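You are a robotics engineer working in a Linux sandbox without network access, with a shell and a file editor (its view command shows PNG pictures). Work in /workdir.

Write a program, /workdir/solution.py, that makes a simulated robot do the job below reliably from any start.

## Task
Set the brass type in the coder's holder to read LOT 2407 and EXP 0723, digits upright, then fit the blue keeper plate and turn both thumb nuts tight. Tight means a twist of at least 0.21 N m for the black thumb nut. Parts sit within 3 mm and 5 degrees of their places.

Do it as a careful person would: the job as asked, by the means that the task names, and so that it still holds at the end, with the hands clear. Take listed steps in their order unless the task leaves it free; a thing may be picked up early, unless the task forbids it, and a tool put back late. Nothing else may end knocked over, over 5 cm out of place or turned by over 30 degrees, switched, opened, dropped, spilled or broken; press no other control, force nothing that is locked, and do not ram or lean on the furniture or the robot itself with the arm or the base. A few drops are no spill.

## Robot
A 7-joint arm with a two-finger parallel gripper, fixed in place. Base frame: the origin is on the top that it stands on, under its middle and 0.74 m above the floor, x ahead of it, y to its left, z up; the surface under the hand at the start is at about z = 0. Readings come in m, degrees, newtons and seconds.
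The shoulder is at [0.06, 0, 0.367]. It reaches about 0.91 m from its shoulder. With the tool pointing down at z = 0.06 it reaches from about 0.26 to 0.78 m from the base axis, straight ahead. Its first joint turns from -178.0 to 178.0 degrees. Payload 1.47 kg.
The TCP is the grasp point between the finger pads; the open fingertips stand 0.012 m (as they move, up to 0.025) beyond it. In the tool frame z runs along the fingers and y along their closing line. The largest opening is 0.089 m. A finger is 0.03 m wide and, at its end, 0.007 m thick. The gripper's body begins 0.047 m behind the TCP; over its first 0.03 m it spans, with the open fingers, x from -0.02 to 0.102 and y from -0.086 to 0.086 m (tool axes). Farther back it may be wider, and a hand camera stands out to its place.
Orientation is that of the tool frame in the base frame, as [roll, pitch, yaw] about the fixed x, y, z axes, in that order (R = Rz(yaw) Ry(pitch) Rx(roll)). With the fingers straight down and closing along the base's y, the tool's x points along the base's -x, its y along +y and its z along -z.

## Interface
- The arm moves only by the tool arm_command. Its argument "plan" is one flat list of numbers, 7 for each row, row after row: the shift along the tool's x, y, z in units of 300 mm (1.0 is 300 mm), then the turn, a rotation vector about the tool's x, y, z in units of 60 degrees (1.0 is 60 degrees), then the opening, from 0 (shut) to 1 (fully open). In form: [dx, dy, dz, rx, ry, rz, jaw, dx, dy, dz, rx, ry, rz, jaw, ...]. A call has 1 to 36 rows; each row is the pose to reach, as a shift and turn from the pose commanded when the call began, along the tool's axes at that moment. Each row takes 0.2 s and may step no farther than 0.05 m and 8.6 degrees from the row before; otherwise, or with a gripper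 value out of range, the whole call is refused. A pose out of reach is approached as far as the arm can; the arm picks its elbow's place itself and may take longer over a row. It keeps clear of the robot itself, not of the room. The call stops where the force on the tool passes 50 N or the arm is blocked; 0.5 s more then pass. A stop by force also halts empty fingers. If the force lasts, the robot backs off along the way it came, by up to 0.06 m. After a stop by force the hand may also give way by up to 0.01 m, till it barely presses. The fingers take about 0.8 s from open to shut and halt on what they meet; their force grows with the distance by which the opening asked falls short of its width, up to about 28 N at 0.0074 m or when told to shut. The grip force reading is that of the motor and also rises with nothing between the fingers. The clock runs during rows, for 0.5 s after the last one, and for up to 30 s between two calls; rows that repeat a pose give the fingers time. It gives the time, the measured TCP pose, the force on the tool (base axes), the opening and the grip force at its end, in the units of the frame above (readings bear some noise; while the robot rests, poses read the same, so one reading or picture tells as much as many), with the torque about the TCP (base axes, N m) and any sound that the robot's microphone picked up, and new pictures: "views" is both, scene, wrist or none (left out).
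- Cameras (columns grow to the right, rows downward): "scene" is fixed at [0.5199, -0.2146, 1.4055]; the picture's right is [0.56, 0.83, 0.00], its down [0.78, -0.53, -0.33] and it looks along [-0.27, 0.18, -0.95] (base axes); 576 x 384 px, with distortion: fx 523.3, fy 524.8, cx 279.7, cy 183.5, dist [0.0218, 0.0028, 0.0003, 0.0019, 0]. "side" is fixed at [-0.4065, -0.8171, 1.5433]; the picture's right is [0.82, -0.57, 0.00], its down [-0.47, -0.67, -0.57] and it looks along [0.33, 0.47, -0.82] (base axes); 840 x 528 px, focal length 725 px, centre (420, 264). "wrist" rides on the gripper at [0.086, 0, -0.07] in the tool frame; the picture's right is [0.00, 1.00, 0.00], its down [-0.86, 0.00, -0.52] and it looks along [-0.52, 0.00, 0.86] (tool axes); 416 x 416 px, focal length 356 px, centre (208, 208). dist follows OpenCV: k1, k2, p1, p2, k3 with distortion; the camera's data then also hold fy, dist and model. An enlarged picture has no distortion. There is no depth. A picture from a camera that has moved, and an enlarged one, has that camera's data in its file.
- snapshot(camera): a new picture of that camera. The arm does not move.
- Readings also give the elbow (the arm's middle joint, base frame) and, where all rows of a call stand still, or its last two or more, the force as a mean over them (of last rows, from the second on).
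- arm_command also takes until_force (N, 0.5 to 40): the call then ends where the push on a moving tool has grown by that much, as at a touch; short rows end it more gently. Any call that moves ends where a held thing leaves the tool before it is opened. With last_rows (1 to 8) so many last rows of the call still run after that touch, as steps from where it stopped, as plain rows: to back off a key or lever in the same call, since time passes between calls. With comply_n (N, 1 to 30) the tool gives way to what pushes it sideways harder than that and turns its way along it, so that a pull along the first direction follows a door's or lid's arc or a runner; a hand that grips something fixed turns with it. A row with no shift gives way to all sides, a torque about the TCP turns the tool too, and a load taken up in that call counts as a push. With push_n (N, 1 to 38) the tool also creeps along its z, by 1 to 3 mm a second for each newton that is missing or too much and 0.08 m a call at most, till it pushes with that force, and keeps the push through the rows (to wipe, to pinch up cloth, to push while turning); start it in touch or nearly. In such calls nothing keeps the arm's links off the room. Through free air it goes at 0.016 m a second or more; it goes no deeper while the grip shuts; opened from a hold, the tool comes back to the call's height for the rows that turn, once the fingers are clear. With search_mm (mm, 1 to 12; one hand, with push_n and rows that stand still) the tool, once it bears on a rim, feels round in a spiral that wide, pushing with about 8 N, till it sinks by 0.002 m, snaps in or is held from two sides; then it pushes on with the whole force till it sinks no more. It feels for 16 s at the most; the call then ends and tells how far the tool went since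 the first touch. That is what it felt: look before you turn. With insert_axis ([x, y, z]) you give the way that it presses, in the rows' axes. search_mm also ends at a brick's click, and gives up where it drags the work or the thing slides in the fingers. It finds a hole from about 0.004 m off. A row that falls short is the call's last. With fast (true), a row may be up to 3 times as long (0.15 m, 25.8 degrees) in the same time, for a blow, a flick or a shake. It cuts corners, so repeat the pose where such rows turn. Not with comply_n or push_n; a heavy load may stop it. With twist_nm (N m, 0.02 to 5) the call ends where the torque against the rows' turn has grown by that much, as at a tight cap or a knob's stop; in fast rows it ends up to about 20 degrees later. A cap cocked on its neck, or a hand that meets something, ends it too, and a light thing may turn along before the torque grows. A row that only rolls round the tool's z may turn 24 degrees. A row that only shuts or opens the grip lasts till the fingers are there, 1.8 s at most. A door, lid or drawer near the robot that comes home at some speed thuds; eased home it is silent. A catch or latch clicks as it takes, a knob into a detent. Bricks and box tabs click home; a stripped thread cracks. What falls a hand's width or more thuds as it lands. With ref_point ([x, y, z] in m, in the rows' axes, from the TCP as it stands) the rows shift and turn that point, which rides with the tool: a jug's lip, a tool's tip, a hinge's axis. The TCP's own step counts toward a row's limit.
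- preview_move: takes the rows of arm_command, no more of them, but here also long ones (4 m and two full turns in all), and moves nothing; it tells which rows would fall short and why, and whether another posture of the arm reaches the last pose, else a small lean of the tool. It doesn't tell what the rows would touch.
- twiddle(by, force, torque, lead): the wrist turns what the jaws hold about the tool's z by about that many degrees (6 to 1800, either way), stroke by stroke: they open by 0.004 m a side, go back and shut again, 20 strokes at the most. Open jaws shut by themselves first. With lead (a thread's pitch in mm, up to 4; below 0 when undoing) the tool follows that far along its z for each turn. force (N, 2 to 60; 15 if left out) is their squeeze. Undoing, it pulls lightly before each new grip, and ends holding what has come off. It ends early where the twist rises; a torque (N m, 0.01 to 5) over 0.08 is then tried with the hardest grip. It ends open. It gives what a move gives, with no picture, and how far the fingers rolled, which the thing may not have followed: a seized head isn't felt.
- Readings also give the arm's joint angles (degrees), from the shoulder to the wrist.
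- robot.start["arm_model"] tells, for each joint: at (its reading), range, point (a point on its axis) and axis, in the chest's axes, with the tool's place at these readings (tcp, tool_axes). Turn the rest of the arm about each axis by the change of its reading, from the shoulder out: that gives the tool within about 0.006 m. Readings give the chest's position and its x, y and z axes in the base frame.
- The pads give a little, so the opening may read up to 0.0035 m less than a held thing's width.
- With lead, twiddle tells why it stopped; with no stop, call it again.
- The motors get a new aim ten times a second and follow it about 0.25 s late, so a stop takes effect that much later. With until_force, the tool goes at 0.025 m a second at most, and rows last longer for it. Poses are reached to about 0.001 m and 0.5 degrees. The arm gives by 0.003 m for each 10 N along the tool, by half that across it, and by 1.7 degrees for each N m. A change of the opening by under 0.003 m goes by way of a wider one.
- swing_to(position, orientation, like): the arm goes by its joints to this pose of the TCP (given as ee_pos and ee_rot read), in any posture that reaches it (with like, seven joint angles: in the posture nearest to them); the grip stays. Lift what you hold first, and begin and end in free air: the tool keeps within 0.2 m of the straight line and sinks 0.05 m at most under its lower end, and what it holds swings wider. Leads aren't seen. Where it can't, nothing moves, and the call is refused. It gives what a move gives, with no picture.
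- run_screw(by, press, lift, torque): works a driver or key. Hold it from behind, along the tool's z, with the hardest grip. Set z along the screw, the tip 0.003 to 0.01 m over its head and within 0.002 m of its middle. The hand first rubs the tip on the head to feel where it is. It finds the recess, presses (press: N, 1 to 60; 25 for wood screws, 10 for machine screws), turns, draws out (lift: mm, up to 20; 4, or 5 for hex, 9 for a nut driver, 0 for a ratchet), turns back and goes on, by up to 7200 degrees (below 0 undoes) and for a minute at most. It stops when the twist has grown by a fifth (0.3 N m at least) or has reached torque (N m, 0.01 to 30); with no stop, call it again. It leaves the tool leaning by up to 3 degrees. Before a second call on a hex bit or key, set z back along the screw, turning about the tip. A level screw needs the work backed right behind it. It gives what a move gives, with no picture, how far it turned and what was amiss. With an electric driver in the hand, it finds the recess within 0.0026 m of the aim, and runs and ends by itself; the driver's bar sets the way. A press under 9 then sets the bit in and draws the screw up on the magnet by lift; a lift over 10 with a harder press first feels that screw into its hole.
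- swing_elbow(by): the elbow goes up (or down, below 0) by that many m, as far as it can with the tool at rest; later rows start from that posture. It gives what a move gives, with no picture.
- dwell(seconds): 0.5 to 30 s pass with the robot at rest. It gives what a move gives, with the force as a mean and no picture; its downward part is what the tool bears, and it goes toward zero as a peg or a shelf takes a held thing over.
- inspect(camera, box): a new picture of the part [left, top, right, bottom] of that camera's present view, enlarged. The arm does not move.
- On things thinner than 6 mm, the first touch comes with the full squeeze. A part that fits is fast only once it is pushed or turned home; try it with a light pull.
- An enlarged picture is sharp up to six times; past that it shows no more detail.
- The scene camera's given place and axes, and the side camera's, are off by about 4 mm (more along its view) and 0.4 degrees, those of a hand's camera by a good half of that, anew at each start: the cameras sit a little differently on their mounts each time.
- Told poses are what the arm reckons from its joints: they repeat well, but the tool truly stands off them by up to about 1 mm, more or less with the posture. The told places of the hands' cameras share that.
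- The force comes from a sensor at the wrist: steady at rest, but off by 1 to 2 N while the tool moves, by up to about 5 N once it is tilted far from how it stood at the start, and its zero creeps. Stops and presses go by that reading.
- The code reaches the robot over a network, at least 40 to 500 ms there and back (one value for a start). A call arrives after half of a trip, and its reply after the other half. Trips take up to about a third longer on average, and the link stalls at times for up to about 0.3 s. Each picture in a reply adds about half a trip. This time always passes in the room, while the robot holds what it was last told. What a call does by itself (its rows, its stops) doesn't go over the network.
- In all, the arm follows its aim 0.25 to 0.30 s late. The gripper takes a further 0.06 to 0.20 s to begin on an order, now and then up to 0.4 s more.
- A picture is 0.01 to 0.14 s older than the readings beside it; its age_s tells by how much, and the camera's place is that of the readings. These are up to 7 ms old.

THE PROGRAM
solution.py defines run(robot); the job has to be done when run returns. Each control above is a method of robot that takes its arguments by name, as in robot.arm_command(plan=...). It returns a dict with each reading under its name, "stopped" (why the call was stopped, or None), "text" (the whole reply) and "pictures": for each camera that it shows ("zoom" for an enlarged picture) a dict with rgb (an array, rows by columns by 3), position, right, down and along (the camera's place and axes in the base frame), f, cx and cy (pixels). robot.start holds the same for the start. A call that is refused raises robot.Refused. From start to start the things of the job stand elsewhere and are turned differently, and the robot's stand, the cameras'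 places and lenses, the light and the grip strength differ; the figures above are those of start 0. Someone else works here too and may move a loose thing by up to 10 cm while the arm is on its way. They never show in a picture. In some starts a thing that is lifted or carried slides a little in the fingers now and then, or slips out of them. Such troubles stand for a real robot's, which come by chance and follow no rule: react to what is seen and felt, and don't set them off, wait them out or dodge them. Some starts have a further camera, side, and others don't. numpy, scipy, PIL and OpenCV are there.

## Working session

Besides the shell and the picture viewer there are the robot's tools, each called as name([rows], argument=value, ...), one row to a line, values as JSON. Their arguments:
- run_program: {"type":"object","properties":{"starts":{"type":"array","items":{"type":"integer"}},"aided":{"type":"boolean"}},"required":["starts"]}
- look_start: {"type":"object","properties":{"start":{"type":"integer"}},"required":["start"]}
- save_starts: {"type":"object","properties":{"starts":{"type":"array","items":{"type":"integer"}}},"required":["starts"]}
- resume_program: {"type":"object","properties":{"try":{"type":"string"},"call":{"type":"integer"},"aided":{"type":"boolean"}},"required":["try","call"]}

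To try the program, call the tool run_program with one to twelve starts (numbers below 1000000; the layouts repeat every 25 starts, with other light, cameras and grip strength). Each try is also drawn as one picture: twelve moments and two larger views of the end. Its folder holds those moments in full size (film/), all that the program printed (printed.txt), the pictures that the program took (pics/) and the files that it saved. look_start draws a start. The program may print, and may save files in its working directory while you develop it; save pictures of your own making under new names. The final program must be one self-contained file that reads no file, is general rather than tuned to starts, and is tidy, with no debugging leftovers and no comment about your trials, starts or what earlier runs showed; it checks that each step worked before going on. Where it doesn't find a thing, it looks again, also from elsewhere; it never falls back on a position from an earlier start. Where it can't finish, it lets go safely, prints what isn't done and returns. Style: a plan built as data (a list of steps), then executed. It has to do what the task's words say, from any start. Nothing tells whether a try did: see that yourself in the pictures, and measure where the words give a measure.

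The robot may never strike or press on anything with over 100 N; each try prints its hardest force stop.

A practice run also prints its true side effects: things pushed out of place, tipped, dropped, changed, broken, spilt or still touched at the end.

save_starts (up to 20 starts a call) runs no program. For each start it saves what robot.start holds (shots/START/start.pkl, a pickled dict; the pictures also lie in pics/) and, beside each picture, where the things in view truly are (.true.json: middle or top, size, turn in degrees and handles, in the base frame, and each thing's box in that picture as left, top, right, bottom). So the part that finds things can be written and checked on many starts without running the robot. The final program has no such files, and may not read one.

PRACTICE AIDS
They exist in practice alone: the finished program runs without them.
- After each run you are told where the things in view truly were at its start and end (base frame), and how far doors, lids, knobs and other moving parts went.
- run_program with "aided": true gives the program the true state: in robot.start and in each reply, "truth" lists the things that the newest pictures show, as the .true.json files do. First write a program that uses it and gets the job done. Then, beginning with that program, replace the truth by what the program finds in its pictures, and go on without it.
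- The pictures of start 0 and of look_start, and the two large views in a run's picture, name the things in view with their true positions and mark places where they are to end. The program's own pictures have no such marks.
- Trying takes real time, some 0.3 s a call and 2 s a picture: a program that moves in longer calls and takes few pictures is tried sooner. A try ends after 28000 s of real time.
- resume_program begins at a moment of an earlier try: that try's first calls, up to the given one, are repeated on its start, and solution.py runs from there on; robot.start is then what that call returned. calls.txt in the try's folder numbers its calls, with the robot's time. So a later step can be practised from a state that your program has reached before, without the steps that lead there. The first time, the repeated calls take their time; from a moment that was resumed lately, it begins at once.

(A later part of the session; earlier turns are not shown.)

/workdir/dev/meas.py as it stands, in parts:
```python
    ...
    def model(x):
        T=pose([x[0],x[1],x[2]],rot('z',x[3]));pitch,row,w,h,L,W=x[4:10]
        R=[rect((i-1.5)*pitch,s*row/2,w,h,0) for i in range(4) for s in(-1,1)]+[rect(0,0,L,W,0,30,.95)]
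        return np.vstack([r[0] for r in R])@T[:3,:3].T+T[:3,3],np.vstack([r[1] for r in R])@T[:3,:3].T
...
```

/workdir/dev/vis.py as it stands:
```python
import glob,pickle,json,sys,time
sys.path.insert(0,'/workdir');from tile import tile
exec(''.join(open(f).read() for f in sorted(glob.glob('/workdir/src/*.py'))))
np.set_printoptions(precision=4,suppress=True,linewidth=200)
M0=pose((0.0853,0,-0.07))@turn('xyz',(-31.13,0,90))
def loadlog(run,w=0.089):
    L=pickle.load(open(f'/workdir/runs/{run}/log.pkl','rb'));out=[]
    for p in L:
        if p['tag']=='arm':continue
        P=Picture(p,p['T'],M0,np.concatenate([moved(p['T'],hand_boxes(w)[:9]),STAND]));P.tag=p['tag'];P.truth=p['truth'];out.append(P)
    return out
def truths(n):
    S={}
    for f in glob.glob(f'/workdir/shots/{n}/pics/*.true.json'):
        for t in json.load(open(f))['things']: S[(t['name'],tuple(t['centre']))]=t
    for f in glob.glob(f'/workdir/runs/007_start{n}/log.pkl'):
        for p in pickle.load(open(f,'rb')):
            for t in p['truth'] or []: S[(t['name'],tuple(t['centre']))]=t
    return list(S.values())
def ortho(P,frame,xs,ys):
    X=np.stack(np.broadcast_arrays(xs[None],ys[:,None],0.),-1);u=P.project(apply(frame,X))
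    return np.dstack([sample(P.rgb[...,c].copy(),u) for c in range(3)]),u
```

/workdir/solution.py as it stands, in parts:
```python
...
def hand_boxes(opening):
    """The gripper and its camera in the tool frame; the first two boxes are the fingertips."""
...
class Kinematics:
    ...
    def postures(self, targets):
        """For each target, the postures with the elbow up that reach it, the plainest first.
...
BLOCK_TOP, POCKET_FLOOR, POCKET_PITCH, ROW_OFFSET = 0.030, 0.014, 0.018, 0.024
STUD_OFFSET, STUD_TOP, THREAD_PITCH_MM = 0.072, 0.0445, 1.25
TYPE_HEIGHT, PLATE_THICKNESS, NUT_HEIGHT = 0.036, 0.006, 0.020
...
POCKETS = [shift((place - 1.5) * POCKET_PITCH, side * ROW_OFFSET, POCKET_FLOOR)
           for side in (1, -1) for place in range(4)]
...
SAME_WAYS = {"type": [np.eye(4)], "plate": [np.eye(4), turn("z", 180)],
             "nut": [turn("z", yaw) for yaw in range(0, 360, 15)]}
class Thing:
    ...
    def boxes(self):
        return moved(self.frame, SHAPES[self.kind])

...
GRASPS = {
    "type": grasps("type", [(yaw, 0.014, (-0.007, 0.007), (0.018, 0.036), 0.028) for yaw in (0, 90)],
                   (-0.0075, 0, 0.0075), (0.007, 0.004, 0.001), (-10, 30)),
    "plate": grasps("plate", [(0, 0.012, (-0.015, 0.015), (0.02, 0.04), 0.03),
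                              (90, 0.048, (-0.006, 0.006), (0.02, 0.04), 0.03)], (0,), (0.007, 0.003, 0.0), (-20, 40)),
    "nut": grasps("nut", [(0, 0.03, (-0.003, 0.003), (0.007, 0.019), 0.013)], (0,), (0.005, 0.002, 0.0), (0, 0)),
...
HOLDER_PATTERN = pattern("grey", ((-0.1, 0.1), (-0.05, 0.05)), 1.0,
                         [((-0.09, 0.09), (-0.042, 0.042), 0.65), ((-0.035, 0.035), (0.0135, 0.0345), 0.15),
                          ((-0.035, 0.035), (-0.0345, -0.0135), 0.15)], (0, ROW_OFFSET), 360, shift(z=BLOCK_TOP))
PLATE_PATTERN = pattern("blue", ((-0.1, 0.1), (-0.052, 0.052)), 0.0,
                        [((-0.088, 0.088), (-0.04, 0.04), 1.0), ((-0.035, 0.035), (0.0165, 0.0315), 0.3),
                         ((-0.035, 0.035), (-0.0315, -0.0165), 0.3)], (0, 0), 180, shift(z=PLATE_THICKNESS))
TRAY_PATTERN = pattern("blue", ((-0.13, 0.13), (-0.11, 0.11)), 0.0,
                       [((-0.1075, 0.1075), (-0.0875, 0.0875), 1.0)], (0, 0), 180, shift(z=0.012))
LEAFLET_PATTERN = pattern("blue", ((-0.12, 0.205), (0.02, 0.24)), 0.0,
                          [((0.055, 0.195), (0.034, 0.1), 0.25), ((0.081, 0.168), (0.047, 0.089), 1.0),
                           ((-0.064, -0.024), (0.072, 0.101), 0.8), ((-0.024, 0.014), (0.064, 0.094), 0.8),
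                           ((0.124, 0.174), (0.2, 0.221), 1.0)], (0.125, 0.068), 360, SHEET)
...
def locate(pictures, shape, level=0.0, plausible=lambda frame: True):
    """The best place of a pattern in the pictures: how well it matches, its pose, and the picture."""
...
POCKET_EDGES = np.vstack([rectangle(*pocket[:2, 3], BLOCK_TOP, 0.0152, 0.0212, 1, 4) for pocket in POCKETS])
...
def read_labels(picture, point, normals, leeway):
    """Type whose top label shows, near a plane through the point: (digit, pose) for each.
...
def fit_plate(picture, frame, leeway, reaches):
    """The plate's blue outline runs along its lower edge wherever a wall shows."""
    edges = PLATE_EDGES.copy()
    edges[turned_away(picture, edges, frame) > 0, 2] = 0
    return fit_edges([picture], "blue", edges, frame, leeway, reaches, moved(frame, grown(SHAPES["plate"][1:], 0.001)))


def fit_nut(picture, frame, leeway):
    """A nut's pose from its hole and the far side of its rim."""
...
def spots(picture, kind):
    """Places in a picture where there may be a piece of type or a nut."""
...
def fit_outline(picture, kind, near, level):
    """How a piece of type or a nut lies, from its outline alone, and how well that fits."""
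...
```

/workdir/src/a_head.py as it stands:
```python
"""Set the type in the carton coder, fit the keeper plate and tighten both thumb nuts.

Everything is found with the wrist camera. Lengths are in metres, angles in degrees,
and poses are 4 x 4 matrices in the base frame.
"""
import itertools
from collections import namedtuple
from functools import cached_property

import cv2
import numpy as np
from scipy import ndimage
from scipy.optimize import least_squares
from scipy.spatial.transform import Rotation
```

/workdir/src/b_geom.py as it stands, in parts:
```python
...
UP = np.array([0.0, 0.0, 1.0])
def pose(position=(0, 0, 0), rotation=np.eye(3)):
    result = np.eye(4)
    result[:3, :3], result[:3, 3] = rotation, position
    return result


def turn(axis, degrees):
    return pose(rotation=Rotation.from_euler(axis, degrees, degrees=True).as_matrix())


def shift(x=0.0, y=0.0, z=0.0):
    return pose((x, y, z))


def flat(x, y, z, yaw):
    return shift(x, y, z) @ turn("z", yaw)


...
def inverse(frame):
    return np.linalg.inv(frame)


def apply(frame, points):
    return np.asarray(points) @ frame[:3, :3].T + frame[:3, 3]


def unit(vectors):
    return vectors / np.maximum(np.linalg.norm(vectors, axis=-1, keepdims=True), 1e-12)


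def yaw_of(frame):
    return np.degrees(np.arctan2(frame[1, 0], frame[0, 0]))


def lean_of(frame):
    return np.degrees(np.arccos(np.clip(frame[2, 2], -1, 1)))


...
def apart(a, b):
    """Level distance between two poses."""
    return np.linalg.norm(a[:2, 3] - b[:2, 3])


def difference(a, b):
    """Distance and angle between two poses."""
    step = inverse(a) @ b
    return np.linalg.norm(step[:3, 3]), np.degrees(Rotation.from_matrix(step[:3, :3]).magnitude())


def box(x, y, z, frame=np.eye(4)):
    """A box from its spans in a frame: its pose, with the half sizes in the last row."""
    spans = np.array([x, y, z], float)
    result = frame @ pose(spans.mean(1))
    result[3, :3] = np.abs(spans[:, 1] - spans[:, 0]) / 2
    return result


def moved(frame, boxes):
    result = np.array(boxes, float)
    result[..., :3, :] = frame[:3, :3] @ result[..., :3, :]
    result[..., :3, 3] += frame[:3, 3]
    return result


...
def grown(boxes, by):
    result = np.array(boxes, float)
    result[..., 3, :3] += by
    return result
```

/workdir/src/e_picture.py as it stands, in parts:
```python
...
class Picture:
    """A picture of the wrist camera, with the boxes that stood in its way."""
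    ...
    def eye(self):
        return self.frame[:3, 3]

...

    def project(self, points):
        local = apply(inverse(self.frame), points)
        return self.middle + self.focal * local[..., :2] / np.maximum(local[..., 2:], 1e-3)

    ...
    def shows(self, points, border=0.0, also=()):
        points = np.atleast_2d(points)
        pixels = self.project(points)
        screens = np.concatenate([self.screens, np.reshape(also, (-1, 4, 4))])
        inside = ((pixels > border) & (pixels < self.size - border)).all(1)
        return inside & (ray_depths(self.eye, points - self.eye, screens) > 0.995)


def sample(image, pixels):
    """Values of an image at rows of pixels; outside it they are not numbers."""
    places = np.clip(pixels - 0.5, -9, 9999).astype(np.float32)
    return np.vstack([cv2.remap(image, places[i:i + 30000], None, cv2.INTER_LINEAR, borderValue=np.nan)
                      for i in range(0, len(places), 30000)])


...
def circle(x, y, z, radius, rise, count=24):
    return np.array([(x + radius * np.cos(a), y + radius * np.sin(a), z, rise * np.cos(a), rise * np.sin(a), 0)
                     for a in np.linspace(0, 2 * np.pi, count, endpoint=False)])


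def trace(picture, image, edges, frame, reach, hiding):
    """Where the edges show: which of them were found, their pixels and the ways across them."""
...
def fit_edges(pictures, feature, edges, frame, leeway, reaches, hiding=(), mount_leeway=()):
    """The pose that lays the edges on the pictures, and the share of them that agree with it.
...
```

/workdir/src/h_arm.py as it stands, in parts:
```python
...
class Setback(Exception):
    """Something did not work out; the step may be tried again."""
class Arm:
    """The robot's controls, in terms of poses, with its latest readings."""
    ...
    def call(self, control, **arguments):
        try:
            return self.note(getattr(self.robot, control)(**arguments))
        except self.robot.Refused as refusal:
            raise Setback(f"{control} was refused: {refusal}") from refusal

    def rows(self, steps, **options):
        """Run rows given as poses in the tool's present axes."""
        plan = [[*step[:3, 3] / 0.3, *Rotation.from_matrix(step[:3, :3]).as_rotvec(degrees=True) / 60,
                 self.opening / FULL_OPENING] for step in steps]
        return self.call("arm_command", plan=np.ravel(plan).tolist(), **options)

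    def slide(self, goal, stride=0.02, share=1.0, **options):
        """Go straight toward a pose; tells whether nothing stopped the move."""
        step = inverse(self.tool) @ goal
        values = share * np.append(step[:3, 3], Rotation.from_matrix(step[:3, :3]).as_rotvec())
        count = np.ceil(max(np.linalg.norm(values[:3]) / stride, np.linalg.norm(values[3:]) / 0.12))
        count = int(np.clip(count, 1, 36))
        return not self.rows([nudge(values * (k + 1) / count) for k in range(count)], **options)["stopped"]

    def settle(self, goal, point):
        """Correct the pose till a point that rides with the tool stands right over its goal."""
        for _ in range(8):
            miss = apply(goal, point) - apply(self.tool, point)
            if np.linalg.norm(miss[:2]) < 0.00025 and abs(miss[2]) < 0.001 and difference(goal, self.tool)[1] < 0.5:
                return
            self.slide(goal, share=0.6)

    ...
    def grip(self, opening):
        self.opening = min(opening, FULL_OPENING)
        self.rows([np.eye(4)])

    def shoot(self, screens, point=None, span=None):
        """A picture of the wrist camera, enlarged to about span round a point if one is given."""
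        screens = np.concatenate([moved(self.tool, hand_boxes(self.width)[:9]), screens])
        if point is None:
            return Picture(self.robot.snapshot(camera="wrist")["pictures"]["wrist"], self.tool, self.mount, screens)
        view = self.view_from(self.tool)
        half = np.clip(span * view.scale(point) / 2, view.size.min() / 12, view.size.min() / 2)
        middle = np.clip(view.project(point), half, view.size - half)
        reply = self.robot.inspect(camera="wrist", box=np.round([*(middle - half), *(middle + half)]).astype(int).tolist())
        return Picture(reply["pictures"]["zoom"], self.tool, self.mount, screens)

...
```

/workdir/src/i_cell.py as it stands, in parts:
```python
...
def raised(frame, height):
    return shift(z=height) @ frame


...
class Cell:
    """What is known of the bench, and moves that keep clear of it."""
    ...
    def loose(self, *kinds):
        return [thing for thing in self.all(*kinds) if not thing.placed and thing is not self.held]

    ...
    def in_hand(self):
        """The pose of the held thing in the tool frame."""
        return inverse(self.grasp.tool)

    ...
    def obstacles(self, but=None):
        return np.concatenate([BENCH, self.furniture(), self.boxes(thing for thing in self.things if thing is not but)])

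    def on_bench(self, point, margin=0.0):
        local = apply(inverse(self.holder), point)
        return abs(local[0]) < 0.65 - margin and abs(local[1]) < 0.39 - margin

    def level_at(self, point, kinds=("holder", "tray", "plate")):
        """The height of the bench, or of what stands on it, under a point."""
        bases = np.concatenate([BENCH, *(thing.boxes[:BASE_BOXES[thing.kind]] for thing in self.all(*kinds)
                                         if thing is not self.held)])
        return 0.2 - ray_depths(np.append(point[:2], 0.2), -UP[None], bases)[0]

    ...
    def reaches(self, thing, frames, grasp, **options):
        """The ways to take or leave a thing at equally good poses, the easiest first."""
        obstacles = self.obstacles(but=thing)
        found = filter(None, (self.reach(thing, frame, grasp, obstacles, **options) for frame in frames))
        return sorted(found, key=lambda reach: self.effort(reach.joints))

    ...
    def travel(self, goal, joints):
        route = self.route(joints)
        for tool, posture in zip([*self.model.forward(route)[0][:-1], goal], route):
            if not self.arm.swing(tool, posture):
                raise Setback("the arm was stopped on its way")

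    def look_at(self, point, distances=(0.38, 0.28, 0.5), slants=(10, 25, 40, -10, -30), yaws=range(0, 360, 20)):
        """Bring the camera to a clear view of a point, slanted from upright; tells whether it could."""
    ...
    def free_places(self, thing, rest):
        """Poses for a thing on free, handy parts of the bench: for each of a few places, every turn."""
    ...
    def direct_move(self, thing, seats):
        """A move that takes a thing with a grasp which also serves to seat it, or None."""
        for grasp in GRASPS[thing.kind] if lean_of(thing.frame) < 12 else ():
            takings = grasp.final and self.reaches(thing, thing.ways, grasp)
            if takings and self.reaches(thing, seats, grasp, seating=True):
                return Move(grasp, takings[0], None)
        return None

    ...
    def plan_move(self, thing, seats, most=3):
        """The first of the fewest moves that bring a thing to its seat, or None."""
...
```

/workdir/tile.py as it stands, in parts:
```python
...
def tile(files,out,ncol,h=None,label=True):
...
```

```bash
cd /workdir; cat > src/j_eyes.py <<'E'

# ------------------------------------------------------------------ looking

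TOURS = [(0.26, 20), (0.36, 28), (0.3, 5)]
PATTERNS = {"holder": HOLDER_PATTERN, "leaflet": LEAFLET_PATTERN, "tray": TRAY_PATTERN, "plate": PLATE_PATTERN}
GOOD_MATCH = 0.68
POCKET_ROWS = np.array([box((-0.036, 0.036), (y - 0.011, y + 0.011), (0, BLOCK_TOP)) for y in (-ROW_OFFSET, ROW_OFFSET)])
ROW_NAMES = np.array([(x, side * y, BLOCK_TOP) for x in np.arange(-0.062, -0.042, 0.001)
                      for y in (0.021, 0.024, 0.027) for side in (-1, 1)])


class Eyes:
    """Finds and measures things with the wrist camera, and keeps the cell's list of them true."""

    def __init__(self, cell):
        self.cell, self.arm = cell, cell.arm
        self.last_seen = []

    def shoot(self, point=None, span=None):
        return self.arm.shoot(self.cell.screens, point, span)

    def tour(self, radius, tilt):
        """Go round the base high above the bench, pausing at each view."""
        way = -1 if self.arm.tool[1, 3] > 0 else 1
        for azimuth in way * np.arange(-90, 91, 30):
            tool = (flat(*self.cell.model.hub, 0, azimuth) @ flat(radius, 0, 0.62, 194)
                    @ turn("x", 180) @ turn("y", tilt) @ pose(-self.arm.mount[:3, 3]))
            for joints in self.cell.model.postures([tool])[0][:1]:
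                with contextlib.suppress(Setback):
                    self.cell.travel(tool, joints)
                    yield

    def survey(self):
        """Find the holder and all that stands round it."""
        cell, pictures = self.cell, []
        cell.things = []
        self.arm.slide(raised(self.arm.tool, max(0, 0.4 - self.arm.tool[2, 3])), stride=0.04)
        for radius, tilt in TOURS:
            pictures += [self.shoot() for _ in self.tour(radius, tilt)]
            (match, leaflet, _), (other_match, holder, _) = (locate(pictures, PATTERNS[k]) for k in ("leaflet", "holder"))
            if min(match, other_match) > GOOD_MATCH:
                break
        else:
            raise Setback("the holder and its leaflet were not found")
        if apply(inverse(holder), leaflet[:3, 3])[1] < 0:
            holder = holder @ turn("z", 180)
        cell.things = [Thing("holder", holder), Thing("wall", holder), Thing("leaflet", leaflet)]
        self.calibrate()
        for picture in pictures:
            picture.mount = self.arm.mount
        pictures = [picture.behind(cell.screens) for picture in pictures]
        self.update("leaflet", [picture.behind(NOTHING, afresh=True) for picture in pictures])
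        for kind in ("tray", "plate"):
            self.update(kind, pictures)
        self.visit([spot for picture in pictures for _, spot in self.unexplained(picture)])

    def calibrate(self):
        """Measure the holder, and the camera's true place on the hand, from views all round the pockets."""
        holder, pictures = self.cell.all("holder")[0], []
        middle = apply(holder.frame, BLOCK_TOP * UP)
        views = [((0.36, 0.3), (10, 25, -10), range(0, 360, 20))]
        views += [((0.22, 0.27), (30, 15, 40), range(yaw, yaw + 70, 15)) for yaw in range(0, 360, 90)]
        for view in views:
            with contextlib.suppress(Setback):
                if self.cell.look_at(middle, *view):
                    pictures.append(self.shoot(middle, 0.14))
        if len(pictures) < 2:
            raise Setback("the holder could not be seen from close by")
        frame, share = fit_edges(pictures, "grey", POCKET_EDGES, holder.frame, (0.004, 0.004, 0.0005, 0.05, 0.05, 2),
                                 (0.005, 0.003, 0.0015, 0.0008, 0.0005), mount_leeway=(0.002,) * 3 + (0.3,) * 3)
        if share < 0.6:
            raise Setback("the pockets do not show where they should")

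        def lettering(frame):
            return sum(np.nanstd(sample(p.grey, p.project(apply(frame, ROW_NAMES))[None])) for p in pictures)

        holder.frame = max(frame, frame @ turn("z", 180), key=lettering)
        self.arm.mount = pictures[0].mount

    def update(self, kind, pictures):
        """Note where the pictures show one of the large things, if they do."""
        known = self.cell.all(kind)
        match, frame, _ = locate(pictures, PATTERNS[kind], plausible=lambda frame: self.cell.on_bench(frame[:3, 3]))
        if match > GOOD_MATCH and known:
            known[0].frame = frame
        elif match > GOOD_MATCH:
            self.cell.things.append(Thing(kind, frame))

    def unexplained(self, picture):
        """Spots on the bench that may be type or nuts and that nothing known accounts for."""
        cell = self.cell
        known = grown(cell.boxes(cell.all("type", "nut", "clutter")), 0.002)
        picture = picture.behind(np.concatenate([known, moved(cell.holder, POCKET_ROWS)]))
        return [(kind, spot) for kind in ("type", "nut") for spot in spots(picture, kind) if cell.on_bench(spot)]

    def scan(self, near=None):
        """Take a close look at whatever is new in the present view, or near a point in it."""
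        picture = self.shoot()
        for kind, spot in self.unexplained(picture):
            fresh = all(np.linalg.norm(thing.middle[:2] - spot[:2]) > 0.012 for thing in self.cell.loose("type", "nut"))
            if fresh and picture.shows(spot, 12)[0] and (near is None or np.linalg.norm(spot - near) < 0.13):
                self.examine(kind, spot)
        return picture

    def visit(self, places):
        """Scan each of the places from above."""
        while places:
            place = min(places, key=lambda place: np.linalg.norm(place - self.arm.tool[:3, 3]))
            places = [other for other in places if np.linalg.norm(other - place) > 0.01]
            with contextlib.suppress(Setback):
                if self.cell.look_at(place):
                    picture = self.scan()
                    places = [other for other in places if not picture.shows(other, 30, grown(picture.screens, 0.01))[0]]

    def examine(self, kind, point):
        """Look closely for a piece of type or a nut at a point; notes and returns what is there."""
        cell = self.cell
        picture, level = self.shoot(point, 0.075), cell.level_at(point)
        point = np.append(point[:2], level + 0.018)
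        seen = []
        if kind == "type":
            labels = read_labels(picture, point + 0.018 * UP, [UP], (0.003, 0.003, 0.002, 1.5, 1.5, 10))
            seen = [Thing(kind, frame, digit) for digit, frame in labels if apart(frame, pose(point)) < 0.022]
        if not seen:
            others = [thing for thing in cell.all(kind) if thing.placed or apart(pose(thing.middle), pose(point)) > 0.016]
            frame, overlap = fit_outline(picture.behind(cell.boxes(others)), kind, point, level)
            if overlap > 0.75:
                seen = [Thing(kind, frame)]
            elif overlap > 0.4 and kind == "type":
                seen = [Thing("clutter", pose(frame[:3, 3] * (1, 1, 0)))]
        seen = [thing for thing in seen if all(apart(thing.frame, other.frame) > 0.007 for other in cell.all(kind) if other.placed)]
        for thing in seen:
            if kind == "nut" and lean_of(thing.frame) < 12:
                thing.frame = fit_nut(picture, thing.frame, (0.003, 0.003, 0.0005, 0.1, 0.1, 0.1))[0]
            if lean_of(thing.frame) < 5:
                thing.frame = flat(*thing.frame[:2, 3], cell.level_at(thing.middle), yaw_of(thing.frame))
        covered = [point[:2]] + [thing.middle[:2] for thing in seen]
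        for old in cell.loose(kind, "clutter"):
            if np.linalg.norm(covered - old.middle[:2], axis=1).min() < 0.012:
                cell.things.remove(old)
        cell.things += seen
        return min(seen, key=lambda thing: np.linalg.norm(thing.middle - point), default=None)

    def confirm(self, thing):
        """From close above a loose thing: the thing as it lies now, or None if it has gone."""
        if thing.kind == "plate":
            frame, share = fit_plate(self.shoot(), thing.frame, (0.005, 0.005, 0.001, 1, 1, 3), (0.008, 0.004, 0.002, 0.001))
            found = thing if share > 0.6 else None
            thing.frame = frame if found else thing.frame
        else:
            found = self.examine(thing.kind, thing.middle)
        if not found or found.kind != thing.kind:
            self.lose(thing, thing.middle)
            return None
        self.scan(near=thing.middle)
        return found

    def lose(self, thing, place):
        self.cell.things = [other for other in self.cell.things if other is not thing]
        self.last_seen.append(np.append(place[:2], 0.018))

    def review(self, place, **view):
        """Look afresh at everything loose round a place."""
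        cell = self.cell
        with contextlib.suppress(Setback):
            if cell.look_at(place, **view):
                picture = self.shoot()
                for kind in ("tray", "plate"):
                    if not any(thing.placed for thing in cell.all(kind)):
                        self.update(kind, [picture])
                for thing in cell.loose("type", "nut", "clutter"):
                    if thing in cell.things and np.linalg.norm(thing.middle - place) < 0.12 and picture.shows(thing.middle, 20)[0]:
                        self.examine("nut" if thing.kind == "nut" else "type", thing.middle)
                self.scan()

    def search(self):
        """Look ever more widely for something that is missing, pausing after each look."""
        yield
        sides = [dict(slants=(30, 45, 15), yaws=range(yaw, yaw + 120, 20)) for yaw in (0, 120, 240)]
        places = self.last_seen[-1:] + [thing.middle for thing in self.cell.loose("type", "clutter") if thing.digit is None]
        for view, place in itertools.product([{}, *sides], places):
            self.review(place, **view)
            yield
        for radius, tilt in TOURS:
            for _ in self.tour(radius, tilt):
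                picture = self.shoot()
                if not self.cell.all("plate"):
                    self.update("plate", [picture])
                for kind, spot in self.unexplained(picture):
                    self.examine(kind, spot)
                yield

    def find(self, kind, digit):
        """The loose thing of this kind and digit nearest the holder, or else fallen type that may be it."""
        for _ in self.search():
            things = [thing for thing in self.cell.loose(kind) if thing.digit == digit]
            things = things or [thing for thing in self.cell.loose(kind) if thing.digit is None and lean_of(thing.frame) > 45]
            if things:
                return min(things, key=lambda thing: apart(thing.frame, self.cell.holder))
        raise Setback(f"no loose {kind} {digit or ''} was found")

    def measure(self, kind, frame, slack=1.0):
        """The true pose of a thing that should be near a pose, in the hand or in its seat, and its digit.

        slack is how far it may lean across the fingers, in degrees.
        """
        if kind == "type":
            label = apply(frame, TYPE_HEIGHT * UP)
            labels = read_labels(self.shoot(label, 0.05), label, [frame[:3, 2]], (0.003, 0.003, 0.003, slack, 6, 5))
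            digit, found = min(labels, key=lambda item: apart(item[1], frame), default=(None, None))
            return (found, digit) if labels and apart(found, frame) < 0.012 else (None, None)
        if kind == "plate":
            found, share = fit_plate(self.shoot(), frame, (0.004, 0.004, 0.004, 3, 3, 3), (0.006, 0.003, 0.0015, 0.001))
        else:
            found, share = fit_nut(self.shoot(apply(frame, NUT_HEIGHT * UP), 0.06), frame, (0.003, 0.003, 0.003, 4, 4, 0.1))
        return found if share > 0.6 else None, None

    def measure_holder(self):
        """Correct the holder's pose for the way that the arm stands now, from its empty pockets."""
        cell, holder = self.cell, self.cell.all("holder")[0]
        filled = [thing for thing in cell.all("type") if thing.placed]
        edges = np.vstack([edges for pocket, edges in zip(POCKETS, np.split(POCKET_EDGES, len(POCKETS)))
                           if all(apart(holder.frame @ pocket, thing.frame) > 0.005 for thing in filled)])
        hiding = grown(np.concatenate([cell.boxes(filled), moved(self.arm.tool, cell.load)]), 0.001)
        picture = self.shoot(apply(holder.frame, edges[:, :3]).mean(0), 0.03 + np.ptp(edges[:, :2], axis=0).max())
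        frame, share = fit_edges([picture], "grey", edges, holder.frame, (0.001, 0.001, 0.0003, 0.02, 0.02, 0.1),
                                 (0.0012, 0.0006, 0.0004), hiding)
        if share > 0.6:
            for thing in cell.things:
                if thing.placed or thing is holder:
                    thing.frame = frame @ inverse(cell.holder) @ thing.frame if thing is not holder else thing.frame
            holder.frame = frame
E
cat > src/k_job.py <<'E'

# ------------------------------------------------------------------ doing the job

Part = namedtuple("Part", "kind digit seat")
ENTRY = {"type": BLOCK_TOP - POCKET_FLOOR, "plate": POCKET_FLOOR + TYPE_HEIGHT - BLOCK_TOP,
         "nut": STUD_TOP - BLOCK_TOP - PLATE_THICKNESS}
PROBES = [(0, 0), (0, 0)] + [(radius * np.cos(a), radius * np.sin(a)) for radius, count in ((0.0009, 6), (0.0017, 10))
                             for a in np.linspace(0, 2 * np.pi, count, endpoint=False)]
WANTED_TWIST, PROOF_TWIST = 0.36, 0.27


class Job:
    """The actions that the steps of the plan are made of. Each checks its own result."""

    def __init__(self, robot):
        self.arm = Arm(robot)
        self.cell = Cell(self.arm)
        self.eyes = Eyes(self.cell)
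        self.way_out = None
        self.fitted = {}

    def seats(self, part):
        return [self.cell.holder @ part.seat @ way for way in SAME_WAYS[part.kind]]

    def check_hold(self):
        """Make sure that the held thing is still between the fingers."""
        cell = self.cell
        if abs(self.arm.width - cell.grasp.width) > 0.0045:
            thing, cell.held = cell.held, None
            self.eyes.lose(thing, apply(self.arm.tool, cell.in_hand[:3, 3]))
            raise Setback(f"the {thing.kind} is not in the fingers")

    def lower(self, tool, force):
        """Go in from the hover till the tool stands at a pose or touches something; tells how far it fell short."""
        self.arm.slide(tool, stride=0.008, until_force=force)
        return np.linalg.norm(tool[:3, 3] - self.arm.tool[:3, 3])

    def back_out(self):
        if self.way_out is not None:
            self.arm.slide(self.way_out, stride=0.015)
            self.way_out = None

    def release(self):
        self.arm.grip(self.cell.grasp.width + SPARE_OPENING)
        self.cell.held = None

    def take(self, thing, seats):
        """Pick a thing up; gives the move that this begins, or None if a closer look calls for a new plan."""
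        arm, cell = self.arm, self.cell
        move = cell.plan_move(thing, seats)
        if not move:
            self.eyes.review(thing.middle)
            raise Setback(f"the {thing.kind} is out of the hand's reach")
        arm.grip(move.grasp.width + SPARE_OPENING)
        cell.travel(move.taking.hover, move.taking.joints)
        found = self.eyes.confirm(thing)
        if not found or found.digit != thing.digit:
            return None
        frames = [found.frame @ turn("z", yaw_of(inverse(found.frame) @ move.taking.frame))] if found.kind == "nut" else found.ways
        frame = min(frames, key=lambda frame: difference(frame, move.taking.frame)[1])
        reach = cell.reach(found, frame, move.grasp, cell.obstacles(but=found))
        if not reach or np.any(np.greater(difference(reach.hover, arm.tool), (0.015, 12))):
            return None
        self.way_out = reach.hover
        arm.slide(reach.hover)
        arm.slide(nudge_toward(reach.tool, reach.hover, 0.03))
        arm.settle(nudge_toward(reach.tool, reach.hover, 0.03), (0, 0, 0), 0.0006)
        if self.lower(reach.tool, 7) > 0.003:
            raise Setback(f"the hand did not get down to the {thing.kind}")
        arm.grip(0)
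        cell.held, cell.grasp = found, move.grasp
        self.check_hold()
        self.back_out()
        self.check_hold()
        return move

    def set_down(self, frames):
        """Leave the held thing on the bench at one of the poses."""
        cell, thing = self.cell, self.cell.held
        for reach in cell.reaches(thing, frames, cell.grasp)[:1]:
            cell.travel(reach.hover, reach.joints)
            self.way_out = reach.hover
            self.arm.slide(nudge_toward(reach.tool, reach.hover, 0.02))
            self.lower(raised(reach.tool, -0.004), 3)
            self.check_hold()
            self.release()
            thing.frame = reach.frame
            self.back_out()
            self.eyes.confirm(thing)
            return
        raise Setback(f"there is no place to leave the {thing.kind}")

    def fetch(self, part):
        """Get a part into the hand, held so that it can go into its seat."""
        for _ in range(8):
            move = self.take(self.eyes.find(part.kind, part.digit), self.seats(part))
            if move and move.aside is None:
                return
            if move:
                self.set_down([move.aside])
        raise Setback(f"the {part.kind} could not be taken")

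    def measure_grasp(self):
        """See how the held thing really sits in the fingers."""
        cell = self.cell
        frame, digit = self.eyes.measure(cell.held.kind, self.arm.tool @ cell.in_hand, slack=0.3)
        if frame is None or digit != cell.held.digit:
            raise Setback(f"the {cell.held.kind} does not sit in the fingers as it should")
        cell.grasp = cell.grasp._replace(tool=inverse(frame) @ self.arm.tool)

    def bring(self, part):
        """Carry the held part over its seat; gives the seat as it will lie in it, in the holder's frame."""
        cell = self.cell
        for reach in cell.reaches(cell.held, self.seats(part), cell.grasp, seating=True)[:1]:
            cell.travel(reach.hover, reach.joints)
            self.way_out = reach.hover
            return inverse(cell.holder) @ reach.frame
        raise Setback(f"the {part.kind} cannot be brought to its seat")

    def press_in(self, seat, depth, force):
        """Line the held thing up over a seat and lower it; gives its height above the seat where it stops."""
        arm, cell = self.arm, self.cell
        self.measure_grasp()
        if not cell.reach(cell.held, seat, cell.grasp, cell.obstacles(), seating=True, least=0.0003):
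            raise Setback(f"the {cell.held.kind} has slid too far in the fingers")
        entry = raised(seat, ENTRY[cell.held.kind] + 0.003) @ cell.grasp.tool
        arm.slide(entry, stride=0.01)
        arm.settle(entry, cell.in_hand[:3, 3])
        arm.slide(raised(arm.tool, -0.003 - depth), stride=0.002, until_force=force)
        self.check_hold()
        return (inverse(seat) @ arm.tool @ cell.in_hand)[2, 3]

    def survey(self):
        self.eyes.survey()

    def bring_out(self, *parts):
        """Move hemmed-in type to free places while the holder is still empty."""
        for part in parts:
            for thing in self.cell.loose(part.kind):
                if thing.digit == part.digit and thing in self.cell.things and not self.cell.direct_move(thing, self.seats(part)):
                    move = self.cell.plan_move(thing, self.seats(part)) and self.take(thing, self.seats(part))
                    if move:
                        self.set_down([move.aside])

    def fit(self, part):
        """Put a piece of type or the plate into its seat, feeling round for it if it meets a rim."""
        arm, cell = self.arm, self.cell
        self.fetch(part)
        thing, seat = cell.held, self.bring(part)
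        if part.kind == "type":
            self.eyes.measure_holder()
        for x, y in PROBES:
            height = self.press_in(cell.holder @ seat @ shift(x, y), ENTRY[part.kind] + 0.003, 5)
            if height < ENTRY[part.kind] - 0.005:
                break
            arm.slide(raised(arm.tool, ENTRY[part.kind] + 0.005 - height), stride=0.003)
        else:
            raise Setback(f"the {part.kind} does not go in")
        self.release()
        thing.frame = cell.holder @ seat
        self.back_out()
        self.check_seat(part, thing)

    def check_seat(self, part, thing):
        frame, digit = self.eyes.measure(part.kind, thing.frame)
        if frame is None:
            self.eyes.lose(thing, thing.middle)
            raise Setback(f"the {part.kind} does not show in its seat")
        if digit != part.digit or np.any(np.greater(difference(frame, thing.frame), (0.003, 5))):
            thing.frame, thing.digit = frame, digit
            raise Setback(f"the {part.kind} is not home")
        thing.placed = True

    def start_nut(self, part):
        """Put a nut on its stud and give it the first stroke, about its own axis."""
        arm, cell = self.arm, self.cell
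        self.fetch(part)
        thing, seat = cell.held, cell.holder @ self.bring(part)
        height = self.press_in(seat, 0.004, 3)
        if abs(height - ENTRY["nut"]) > 0.003:
            raise Setback("the nut did not meet its stud")
        start = arm.tool @ cell.in_hand
        arm.rows([inverse(arm.tool) @ start @ flat(0, 0, -0.001 * share, -120 * share) @ cell.grasp.tool
                  for share in np.linspace(0, 1, 17)[1:]])
        self.check_hold()
        self.release()
        thing.frame, thing.placed = raised(seat, ENTRY["nut"] - 0.001), True
        return thing

    def tighten(self, part):
        """Run a nut down its stud and turn it tight."""
        arm, cell = self.arm, self.cell
        nut = self.start_nut(part)
        grasp = next(grasp for grasp in GRASPS["nut"] if grasp.final)
        reach = cell.reaches(nut, self.seats(part), grasp, seating=True)[0]
        seat = reach.frame
        height = ENTRY["nut"] - 0.001
        for _ in range(6):
            tool = raised(seat, height) @ grasp.tool
            arm.slide(tool)
            arm.settle(tool, (0, 0, 0))
            reply = arm.call("twiddle", by=720, lead=THREAD_PITCH_MM, torque=WANTED_TWIST)
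            arm.opening = arm.width
            height = (inverse(seat) @ arm.tool @ inverse(grasp.tool))[2, 3]
            self.eyes.measure("nut", raised(seat, height))
            if reply["stopped"]:
                break
        nut.frame = seat
        self.way_out = raised(arm.tool, HOVER)
        self.back_out()
        self.eyes.measure("nut", seat)

    def withdraw(self):
        self.arm.slide(raised(self.arm.tool, 0.05))

    def recover(self):
        """Come away from a setback with an empty hand."""
        cell = self.cell
        if cell.held:
            with contextlib.suppress(Setback):
                self.check_hold()
        if not cell.held and self.way_out is not None:
            self.arm.grip(max(self.arm.width, cell.grasp.width if cell.grasp else 0) + SPARE_OPENING)
        self.back_out()
        if cell.held:
            self.set_down([frame for frames in cell.free_places(cell.held, np.eye(4)) for frame in frames])


# ------------------------------------------------------------------ the plan

Step = namedtuple("Step", "name action parts")
LOT, EXP = "2407", "0723"
TYPE = [Part("type", digit, pocket) for digit, pocket in zip(LOT + EXP, POCKETS)]
PLATE = Part("plate", None, shift(z=BLOCK_TOP))
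NUTS = [Part("nut", None, shift(x, 0, BLOCK_TOP + PLATE_THICKNESS)) for x in (-STUD_OFFSET, STUD_OFFSET)]
TRIES = 5

PLAN = [
    Step("find the holder and the parts", Job.survey, []),
    Step("bring out hemmed-in type", Job.bring_out, TYPE),
    *[Step(f"set the {part.digit} in place {index % 4 + 1} of {('LOT', 'EXP')[index // 4]}", Job.fit, [part])
      for index, part in enumerate(TYPE)],
    Step("fit the keeper plate", Job.fit, [PLATE]),
    Step("tighten the left thumb nut", Job.tighten, NUTS[:1]),
    Step("tighten the right thumb nut", Job.tighten, NUTS[1:]),
    Step("take the hand clear", Job.withdraw, []),
]


def carry_out(job, step):
    """Try a step till it has worked; tells whether it did."""
    for _ in range(TRIES):
        try:
            job.recover()
            step.action(job, *step.parts)
            return True
        except Setback as setback:
            print(f"Setback ({step.name}): {setback}")
    return False


def run(robot):
    job = Job(robot)
    for index, step in enumerate(PLAN):
        if not carry_out(job, step):
            with contextlib.suppress(Setback):
                job.recover()
            print("Not done:", "; ".join(left.name for left in PLAN[index:]))
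            return
    print(f"Done: the holder reads LOT {LOT} and EXP {EXP}, the plate is on and both nuts are tight.")
E
python3 - <<'E'
p='/workdir/src/a_head.py';s=open(p).read()
s=s.replace("import itertools","import contextlib\nimport itertools");open(p,'w').write(s)
p='/workdir/src/b_geom.py';s=open(p).read()
s=s.replace('''def box(x, y''','''def nudge_toward(frame, other, length):
    """A pose shifted by a length toward another."""
    return pose(length * unit(other[:3, 3] - frame[:3, 3])) @ frame


def box(x, y''');open(p,'w').write(s)
p='/workdir/src/h_arm.py';s=open(p).read()
s=s.replace("def settle(self, goal, point):","def settle(self, goal, point, tolerance=0.00025):").replace("< 0.00025 and","< tolerance and")
s=s.replace('''        screens = np.concatenate([moved(self.tool, hand_boxes(self.width)[:9]), screens])
        if point is None:
            return Picture(self.robot.snapshot(camera="wrist")["pictures"]["wrist"], self.tool, self.mount, screens)
''','''        hand = moved(self.tool, hand_boxes(self.width)[:9])
        screens = np.concatenate([hand, screens])
        if point is None:
            return Picture(self.robot.snapshot(camera="wrist")["pictures"]["wrist"], self.tool, self.mount, screens)
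''').replace('''        hand = moved(self.tool, hand_boxes(self.width)[:9])
        screens = np.concatenate([hand, screens])
''','''        screens = np.concatenate([moved(self.tool, hand_boxes(self.width)[:9]), screens])
''');open(p,'w').write(s)
p='/workdir/src/e_picture.py';s=open(p).read()
s=s.replace('''    def project(self, points):''','''    def behind(self, boxes):
        """The same picture with further boxes in its way."""
        result = copy.copy(self)
        result.screens = np.concatenate([self.screens, boxes])
        vars(result).pop("clear", None)
        return result

    def project(self, points):''');open(p,'w').write(s)
p='/workdir/src/a_head.py';s=open(p).read()
s=s.replace("import contextlib\n","import contextlib\nimport copy\n");open(p,'w').write(s)
p='/workdir/src/j_eyes.py';s=open(p).read()
s=s.replace('''        pictures = [picture.behind(cell.screens) for picture in pictures]
        self.update("leaflet", [picture.behind(NOTHING, afresh=True) for picture in pictures])
''','''        self.update("leaflet", pictures)
        pictures = [picture.behind(cell.screens) for picture in pictures]
''');open(p,'w').write(s)
E
cat > dev/trace.py <<'E'


# ---- TRACE (dev only)
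import time as _time, traceback as _tb, pickle as _pk
np.set_printoptions(precision=1, suppress=True, linewidth=200)
_J = {'t': 0, 'pics': [], 'job': None, 'truth': {}}
def _mm(v): return (np.asarray(v) * 1e3).round(1)
def _f(F): return 'None' if F is None else f"{_mm(F[:3,3])} y{yaw_of(F):.1f} l{lean_of(F):.1f}"
def _rel(A, B):
    D = inverse(A) @ B
    return f"{_mm(D[:3,3])} r{Rotation.from_matrix(D[:3,:3]).as_rotvec(degrees=True).round(1)}"
def _say(*a): print(f"{_J['t']:.0f}s #{_J.get('n',0)}", *a, flush=True)
def _wrap(cls, name, after=None, before=None):
    old = getattr(cls, name)
    def new(self, *a, **k):
        b = before(self, *a, **k) if before else None
        r = old(self, *a, **k)
        if after: after(self, r, b, *a, **k)
        return r
    setattr(cls, name, new)
def _note(s, r, b, *a):
    _J['t'] = r.get('time_s', 0); _J['last'] = r
_wrap(Arm, 'note', _note)
def _call(s, r, b, control, **k):
    _J['n'] = _J.get('n', 0) + 1
    extra = [l for l in r['text'].split('\n') if l.split(':')[0] in ('sound', 'sounds', 'heard') or 'short' in l]
    if control == 'twiddle' or (r['stopped'] and 'as much as was asked' not in r['stopped']) or extra:
        _say('CALL', control, r['stopped'], extra, 'F', r['ft_force'], r['torque'], 'w', r['gripper_width'], r.get('fingers rolled'), _f(s.tool))
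    if control == 'swing_to':
        d = np.abs(s.joints - k['like']).max()
        if d > 8: _say('swing off by', round(d), np.round(k['like']), s.joints.round())
_wrap(Arm, 'call', _call)
def _shoot(s, r, b, *a):
    _J['n'] = _J.get('n', 0) + 1
    _J['pics'].append(dict(rgb=r.rgb.astype(np.uint8), f=r.focal, cx=r.middle[0], cy=r.middle[1], tool=r.tool, mount=r.mount, screens=r.screens, n=_J['n'], width=s.width))
_wrap(Arm, 'shoot', _shoot)
_wrap(Eyes, 'calibrate', lambda s, r, b: _say('calibrated', _f(s.cell.holder), 'mount', _rel(b, s.arm.mount)), lambda s: s.arm.mount)
_wrap(Eyes, 'survey', lambda s, r, b: _say('things', '; '.join(f"{t.kind[0]}{t.digit or ''} {(t.middle[:2]*1e3).round().astype(int)}" + (' lying' if lean_of(t.frame) > 20 else '') for t in s.cell.things), 'pics', len(_J['pics'])))
_wrap(Eyes, 'confirm', lambda s, r, b, t: _say('confirm', t.kind, t.digit, (f'{r.digit} {_rel(b, r.frame)}' if r else 'GONE')), lambda s, t: t.frame)
_wrap(Eyes, 'measure', lambda s, r, b, kind, F, **k: _say('  measure', kind, r[1], _rel(F, r[0]) if r[0] is not None else 'FAILED', 'pic', len(_J['pics']) - 1))
_wrap(Eyes, 'measure_holder', lambda s, r, b: _say('  holder', _rel(b, s.cell.holder)), lambda s: s.cell.holder)
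_wrap(Eyes, 'review', lambda s, r, b, p, **k: _say('review', _mm(p), [(t.kind[0], t.digit, round(lean_of(t.frame))) for t in s.cell.loose('type', 'nut', 'clutter', 'plate') if np.linalg.norm(t.middle - p) < .15]))
_wrap(Job, 'take', lambda s, r, b, t, seats: _say('took', t.kind, t.digit, r and (round(np.degrees(np.arcsin(r.grasp.tool[2, 0]))), 'aside' * (r.aside is not None)), 'w', s.arm.width, 'q5', round(s.arm.joints[4])))
_wrap(Job, 'press_in', lambda s, r, b, seat, *a: _say('  pressed', _rel(seat, s.arm.tool @ s.cell.in_hand), 'F', _J['last']['ft_force'], _J['last']['torque'], 'q5', round(s.arm.joints[4])))
_oi = Job.__init__
def _init(s, robot): _oi(s, robot); _J['job'] = s
Job.__init__ = _init
_oc = carry_out
def carry_out(job, step):
    _say('==', step.name)
    _J.setdefault('states', []).append((step.name, _J.get('n', 0), copy.deepcopy(job.cell.things), job.arm.mount))
    return _oc(job, step)
_run = run
def run(robot):
    t0 = _time.time()
    try: _run(robot)
    except Exception: print(_tb.format_exc()[-1500:])
    _say('end; real', round(_time.time() - t0), 'cpu', round(_time.process_time()), 'pics', len(_J['pics']))
    _pk.dump(dict(pics=_J['pics'], states=[(a, n, [vars(t) for t in T], m) for a, n, T, m in _J.get('states', [])]), open('log.pkl', 'wb'))
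E
cat > dev/build.sh <<'E'
cd /workdir; cat src/*.py > solution.py; for f in "$@"; do cat dev/$f.py >> solution.py; done; python3 -W ignore -c "exec(open('solution.py').read())" && wc -l solution.py
E
sh dev/build.sh trace; python3 -m pyflakes solution.py 2>&1 | head
```

```text
1622 solution.py
python3.13: No module named pyflakes
```

run_program(starts=[1])

```text
start 1: the program ran to its end; ended at 521 s after 573 calls; force stops 0; side effects: none; picture: runs/012_start1/film.png
truly, at the start (base frame, m): brass number zero middle [0.255, 0.053, 0.018], turned -46.0 degrees; brass number zero middle [0.619, -0.072, 0.018], turned 99.0 degrees; brass number two middle [0.461, 0.146, 0.018], turned 95.0 degrees; brass number two middle [0.438, 0.244, 0.018], turned 111.0 degrees; brass number three middle [0.255, -0.055, 0.018], turned -81.0 degrees; brass number four middle [0.479, -0.029, 0.022], turned -135.0 degrees; brass number seven middle [0.351, 0.096, 0.022], turned 131.0 degrees; brass number seven middle [0.447, -0.259, 0.018], turned 63.0 degrees; blue keeper plate middle [0.765, -0.407, 0.02], turned 138.0 degrees; black thumb nut middle [0.621, -0.476, 0.01], turned -163.0 degrees; black thumb nut middle [0.551, -0.487, 0.01], turned -12.0 degrees; brass number five middle [0.434, -0.038, 0.022], turned -50.0 degrees; brass number one middle [0.438, 0.031, 0.022], turned -41.0 degrees; brass number six middle [0.397, -0.075, 0.022], turned -45.0 degrees; brass number eight middle [0.365, -0.042, 0.022], turned -47.0 degrees; blue type tray middle [0.385, 0.011, 0.007], turned -45.0 degrees
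truly, at the end (base frame, m): brass number zero middle [0.255, 0.053, 0.018], turned -46.0 degrees; brass number zero middle [0.619, -0.072, 0.018], turned 99.0 degrees; brass number two middle [0.581, -0.159, 0.032], turned -45.0 degrees; brass number two middle [0.438, 0.244, 0.018], turned 111.0 degrees; brass number three middle [0.255, -0.055, 0.018], turned -81.0 degrees; brass number four middle [0.594, -0.171, 0.032], turned -45.0 degrees; brass number seven middle [0.351, 0.096, 0.022], turned 131.0 degrees; brass number seven middle [0.447, -0.259, 0.018], turned 63.0 degrees; blue keeper plate middle [0.765, -0.407, 0.02], turned 138.0 degrees; black thumb nut middle [0.621, -0.476, 0.01], turned -163.0 degrees; black thumb nut middle [0.551, -0.487, 0.01], turned -12.0 degrees
t', '3', 0)]
305s #333 review [253.8 -54.6  17. ] [('t', '6', 0), ('t', '8', 0), ('t', '0', 0), ('t', '3', 0)]
309s #337 review [ 597.5 -174.8   18. ] [('t', None, 0)]
312s #344 review [254.2  53.9  18. ] [('t', '8', 0), ('c', None, 0), ('t', '0', 0), ('t', '3', 0)]
315s #351 review [253.8 -54.6  17. ] [('t', '6', 0), ('c', None, 0), ('t', '0', 0), ('t', None, 0)]
322s #356 review [ 597.5 -174.8   18. ] [('t', '0', 0)]
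328s #362 review [254.2  53.9  18. ] [('c', None, 0), ('t', None, 0), ('t', '7', 0), ('t', '0', 0)]
331s #368 review [253.8 -54.6  17. ] [('t', '6', 0), ('t', '3', 0), ('t', '0', 0)]
337s #373 review [ 597.5 -174.8   18. ] [('t', '0', 0)]
340s #381 review [254.2  53.9  18. ] [('t', '7', 0), ('t', '3', 0), ('c', None, 0), ('c', None, 0)]
343s #387 review [253.8 -54.6  17. ] [('t', '6', 0), ('t', None, 0), ('t', '0', 0), ('c', None, 0)]
Setback (set the 4 in place 2 of LOT): no loose type 4 was found
406s #442 review [ 597.5 -174.8   18. ] [('t', '0', 0)]
410s #448 review [255.1 -53.7  17. ] [('t', '6', 0), ('c', None, 0), ('t', None, 0)]
413s #458 review [364.7 -41.7  22. ] [('t', '7', 0), ('t', '6', 0), ('t', '5', 0), ('t', '8', 0), ('t', None, 0), ('t', '0', 0)]
421s #463 review [ 597.5 -174.8   18. ] [('t', None, 0)]
427s #472 review [255.1 -53.7  17. ] [('t', '6', 0), ('t', '8', 0), ('t', '3', 0), ('t', '0', 0)]
429s #481 review [364.7 -41.7  22. ] [('t', '7', 0), ('t', '3', 0), ('t', '0', 0), ('t', '6', 0), ('t', '5', 0), ('c', None, 0), ('c', None, 0)]
438s #486 review [ 597.5 -174.8   18. ] [('t', '0', 0)]
446s #492 review [255.1 -53.7  17. ] [('t', '6', 0), ('c', None, 0), ('t', '3', 0), ('t', '0', 0)]
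448s #502 review [364.7 -41.7  22. ] [('t', '7', 0), ('t', '0', 0), ('t', '6', 0), ('t', '1', 0), ('t', '8', 0), ('t', '3', 0)]
455s #506 review [ 597.5 -174.8   18. ] [('t', '0', 0)]
458s #513 review [255.1 -53.7  17. ] [('t', '6', 0), ('t', '0', 0), ('t', '8', 0), ('t', None, 0)]
461s #522 review [364.7 -41.7  22. ] [('t', '7', 0), ('t', '0', 0), ('t', None, 0), ('t', '1', 0), ('c', None, 0), ('c', None, 0), ('c', None, 0)]
Setback (set the 4 in place 2 of LOT): no loose type 4 was found
Not done: set the 4 in place 2 of LOT; set the 0 in place 3 of LOT; set the 7 in place 4 of LOT; set the 0 in place 1 of EXP; set the 7 in place 2 of EXP; set the 2 in place 3 of EXP; set the 3 in place 4 of EXP; fit the keeper plate; tighten the left thumb nut; tighten the right thumb nut; take the hand clear
521s #573 end; real 832 cpu 123 pics 375
```

```bash
cd /workdir; head -24 runs/012_start1/printed.txt; ls runs/012_start1
```

```text
0s #0 == find the holder and the parts
42s #32 calibrated [ 583.5 -194.1   -0. ] y-45.3 l0.0 mount [-2.6 -1.8 -0.7] r[0.1 0.1 0. ]
60s #58 things h [ 583 -194]; w [973 186]; l [769  52]; t [383  10]; p [ 756 -400]; t8 [366 -42]; t6 [398 -74]; t5 [435 -37]; t7 [ 447 -258]; t4 [480 -29]; t0 [621 -73]; t3 [254 -53]; t0 [254  55]; c [338  91]; c [466  52]; t2 [462 147]; t1 [437  31]; t2 [438 243]; n [ 620 -477]; n [ 550 -487] pics 33
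60s #58 == bring out hemmed-in type
60s #58 == set the 2 in place 1 of LOT
71s #63 confirm type 2 2 [0.1 0.6 0. ] r[0. 0. 0.]
79s #68 took type 2 (0, '') w 0.014 q5 0
82s #71   holder [-0.1 -0.1  0.1] r[ 0.  -0.   0.1]
82s #72   measure type 2 [-0.6  0.3  1.5] r[-0.   1.  -0.1] pic 36
93s #80   pressed [0.5 0.5 0.9] r[ 0.4 -0.  -0.2] F [-0.4, 0.1, 0.7] [0.01, -0.05, -0.01] q5 1
96s #83   measure type 2 [ 1.1 -0.   1.2] r[-0.2  0.1  0. ] pic 37
96s #83 == set the 4 in place 2 of LOT
99s #88 confirm type 4 4 [ 1.2 -0.9  0. ] r[0.  0.  0.1]
108s #93 CALL arm_command stopped in row 5: the held thing left the tool; the commanded pose is now the measured one [] F [-0.2, 0.1, 0.0] [-0.01, -0.04, -0.02] w 0.0 None [472.9 -34.6 120.2] y-135.3 l179.8
Setback (set the 4 in place 2 of LOT): the type is not in the fingers
110s #104 review [478.1 -29.2  18. ] [('t', '0', 0), ('c', None, 0), ('c', None, 0), ('t', '5', 0), ('c', None, 0), ('t', '1', 0), ('t', '4', 0)]
118s #108 confirm type 4 4 [ 1.  -0.6  0. ] r[ 0.   0.  -0.2]
126s #113 took type 4 (0, '') w 0.014 q5 1
128s #115   holder [ 0.6 -0.1  0.1] r[-0.  0. -0.]
128s #116   measure type 4 [0.1 0.3 1. ] r[-0.   0.1 -0.3] pic 54
140s #126   pressed [0.7 0.7 0.8] r[ 0.1  0.  -0.1] F [-0.3, 0.1, 1.2] [0.01, -0.02, -0.01] q5 0
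143s #129   measure type 4 [ 5.6 -0.3  6.6] r[-0.3 -2.9  0.5] pic 55
Setback (set the 4 in place 2 of LOT): the type is not home
145s #132 confirm type 4 GONE
calls.txt
film
film.png
log.pkl
pics
printed.txt
solution.py
```

```bash
cd /workdir; cat >> dev/vis.py <<'E'
def load(run):
    L=pickle.load(open(f'/workdir/runs/{run}/log.pkl','rb'));out=[]
    for p in L['pics']:
        P=Picture(p,p['tool'],p['mount'],p['screens']);P.n=p['n'];P.width=p['width'];out.append(P)
    return out,L['states']
def show(Ps,out='/workdir/pics/s.png',ncol=4,h=None,marks=None):
    ims=[]
    for k,P in enumerate(Ps):
        im=P.rgb.astype(np.uint8).copy()
        for u in (P.project(marks[k]) if marks and marks[k] is not None else ()): cv2.circle(im,tuple(np.round(u-.5).astype(int)),1,(0,255,0),-1)
        cv2.putText(im,f'#{P.n}',(4,16),0,.55,(255,0,0),2);ims.append(im)
    tile(ims,out,ncol,h)
E
cat > dev/s.py <<'E'
exec(open('/workdir/dev/vis.py').read())
P,S=load(sys.argv[1]);I=[]
for a in sys.argv[2:]:
    I+=[i for i,p in enumerate(P) if p.n==int(a[1:])] if a[0]=='n' else (list(range(*map(int,a.split(':')))) if ':' in a else [int(a)])
show([P[i] for i in I],ncol=min(4,len(I)),h=330 if len(I)>3 else None)
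E
python3 -W ignore dev/s.py 012_start1 36 37 54 55 56 57 58 59
```

```text
(no output)
```

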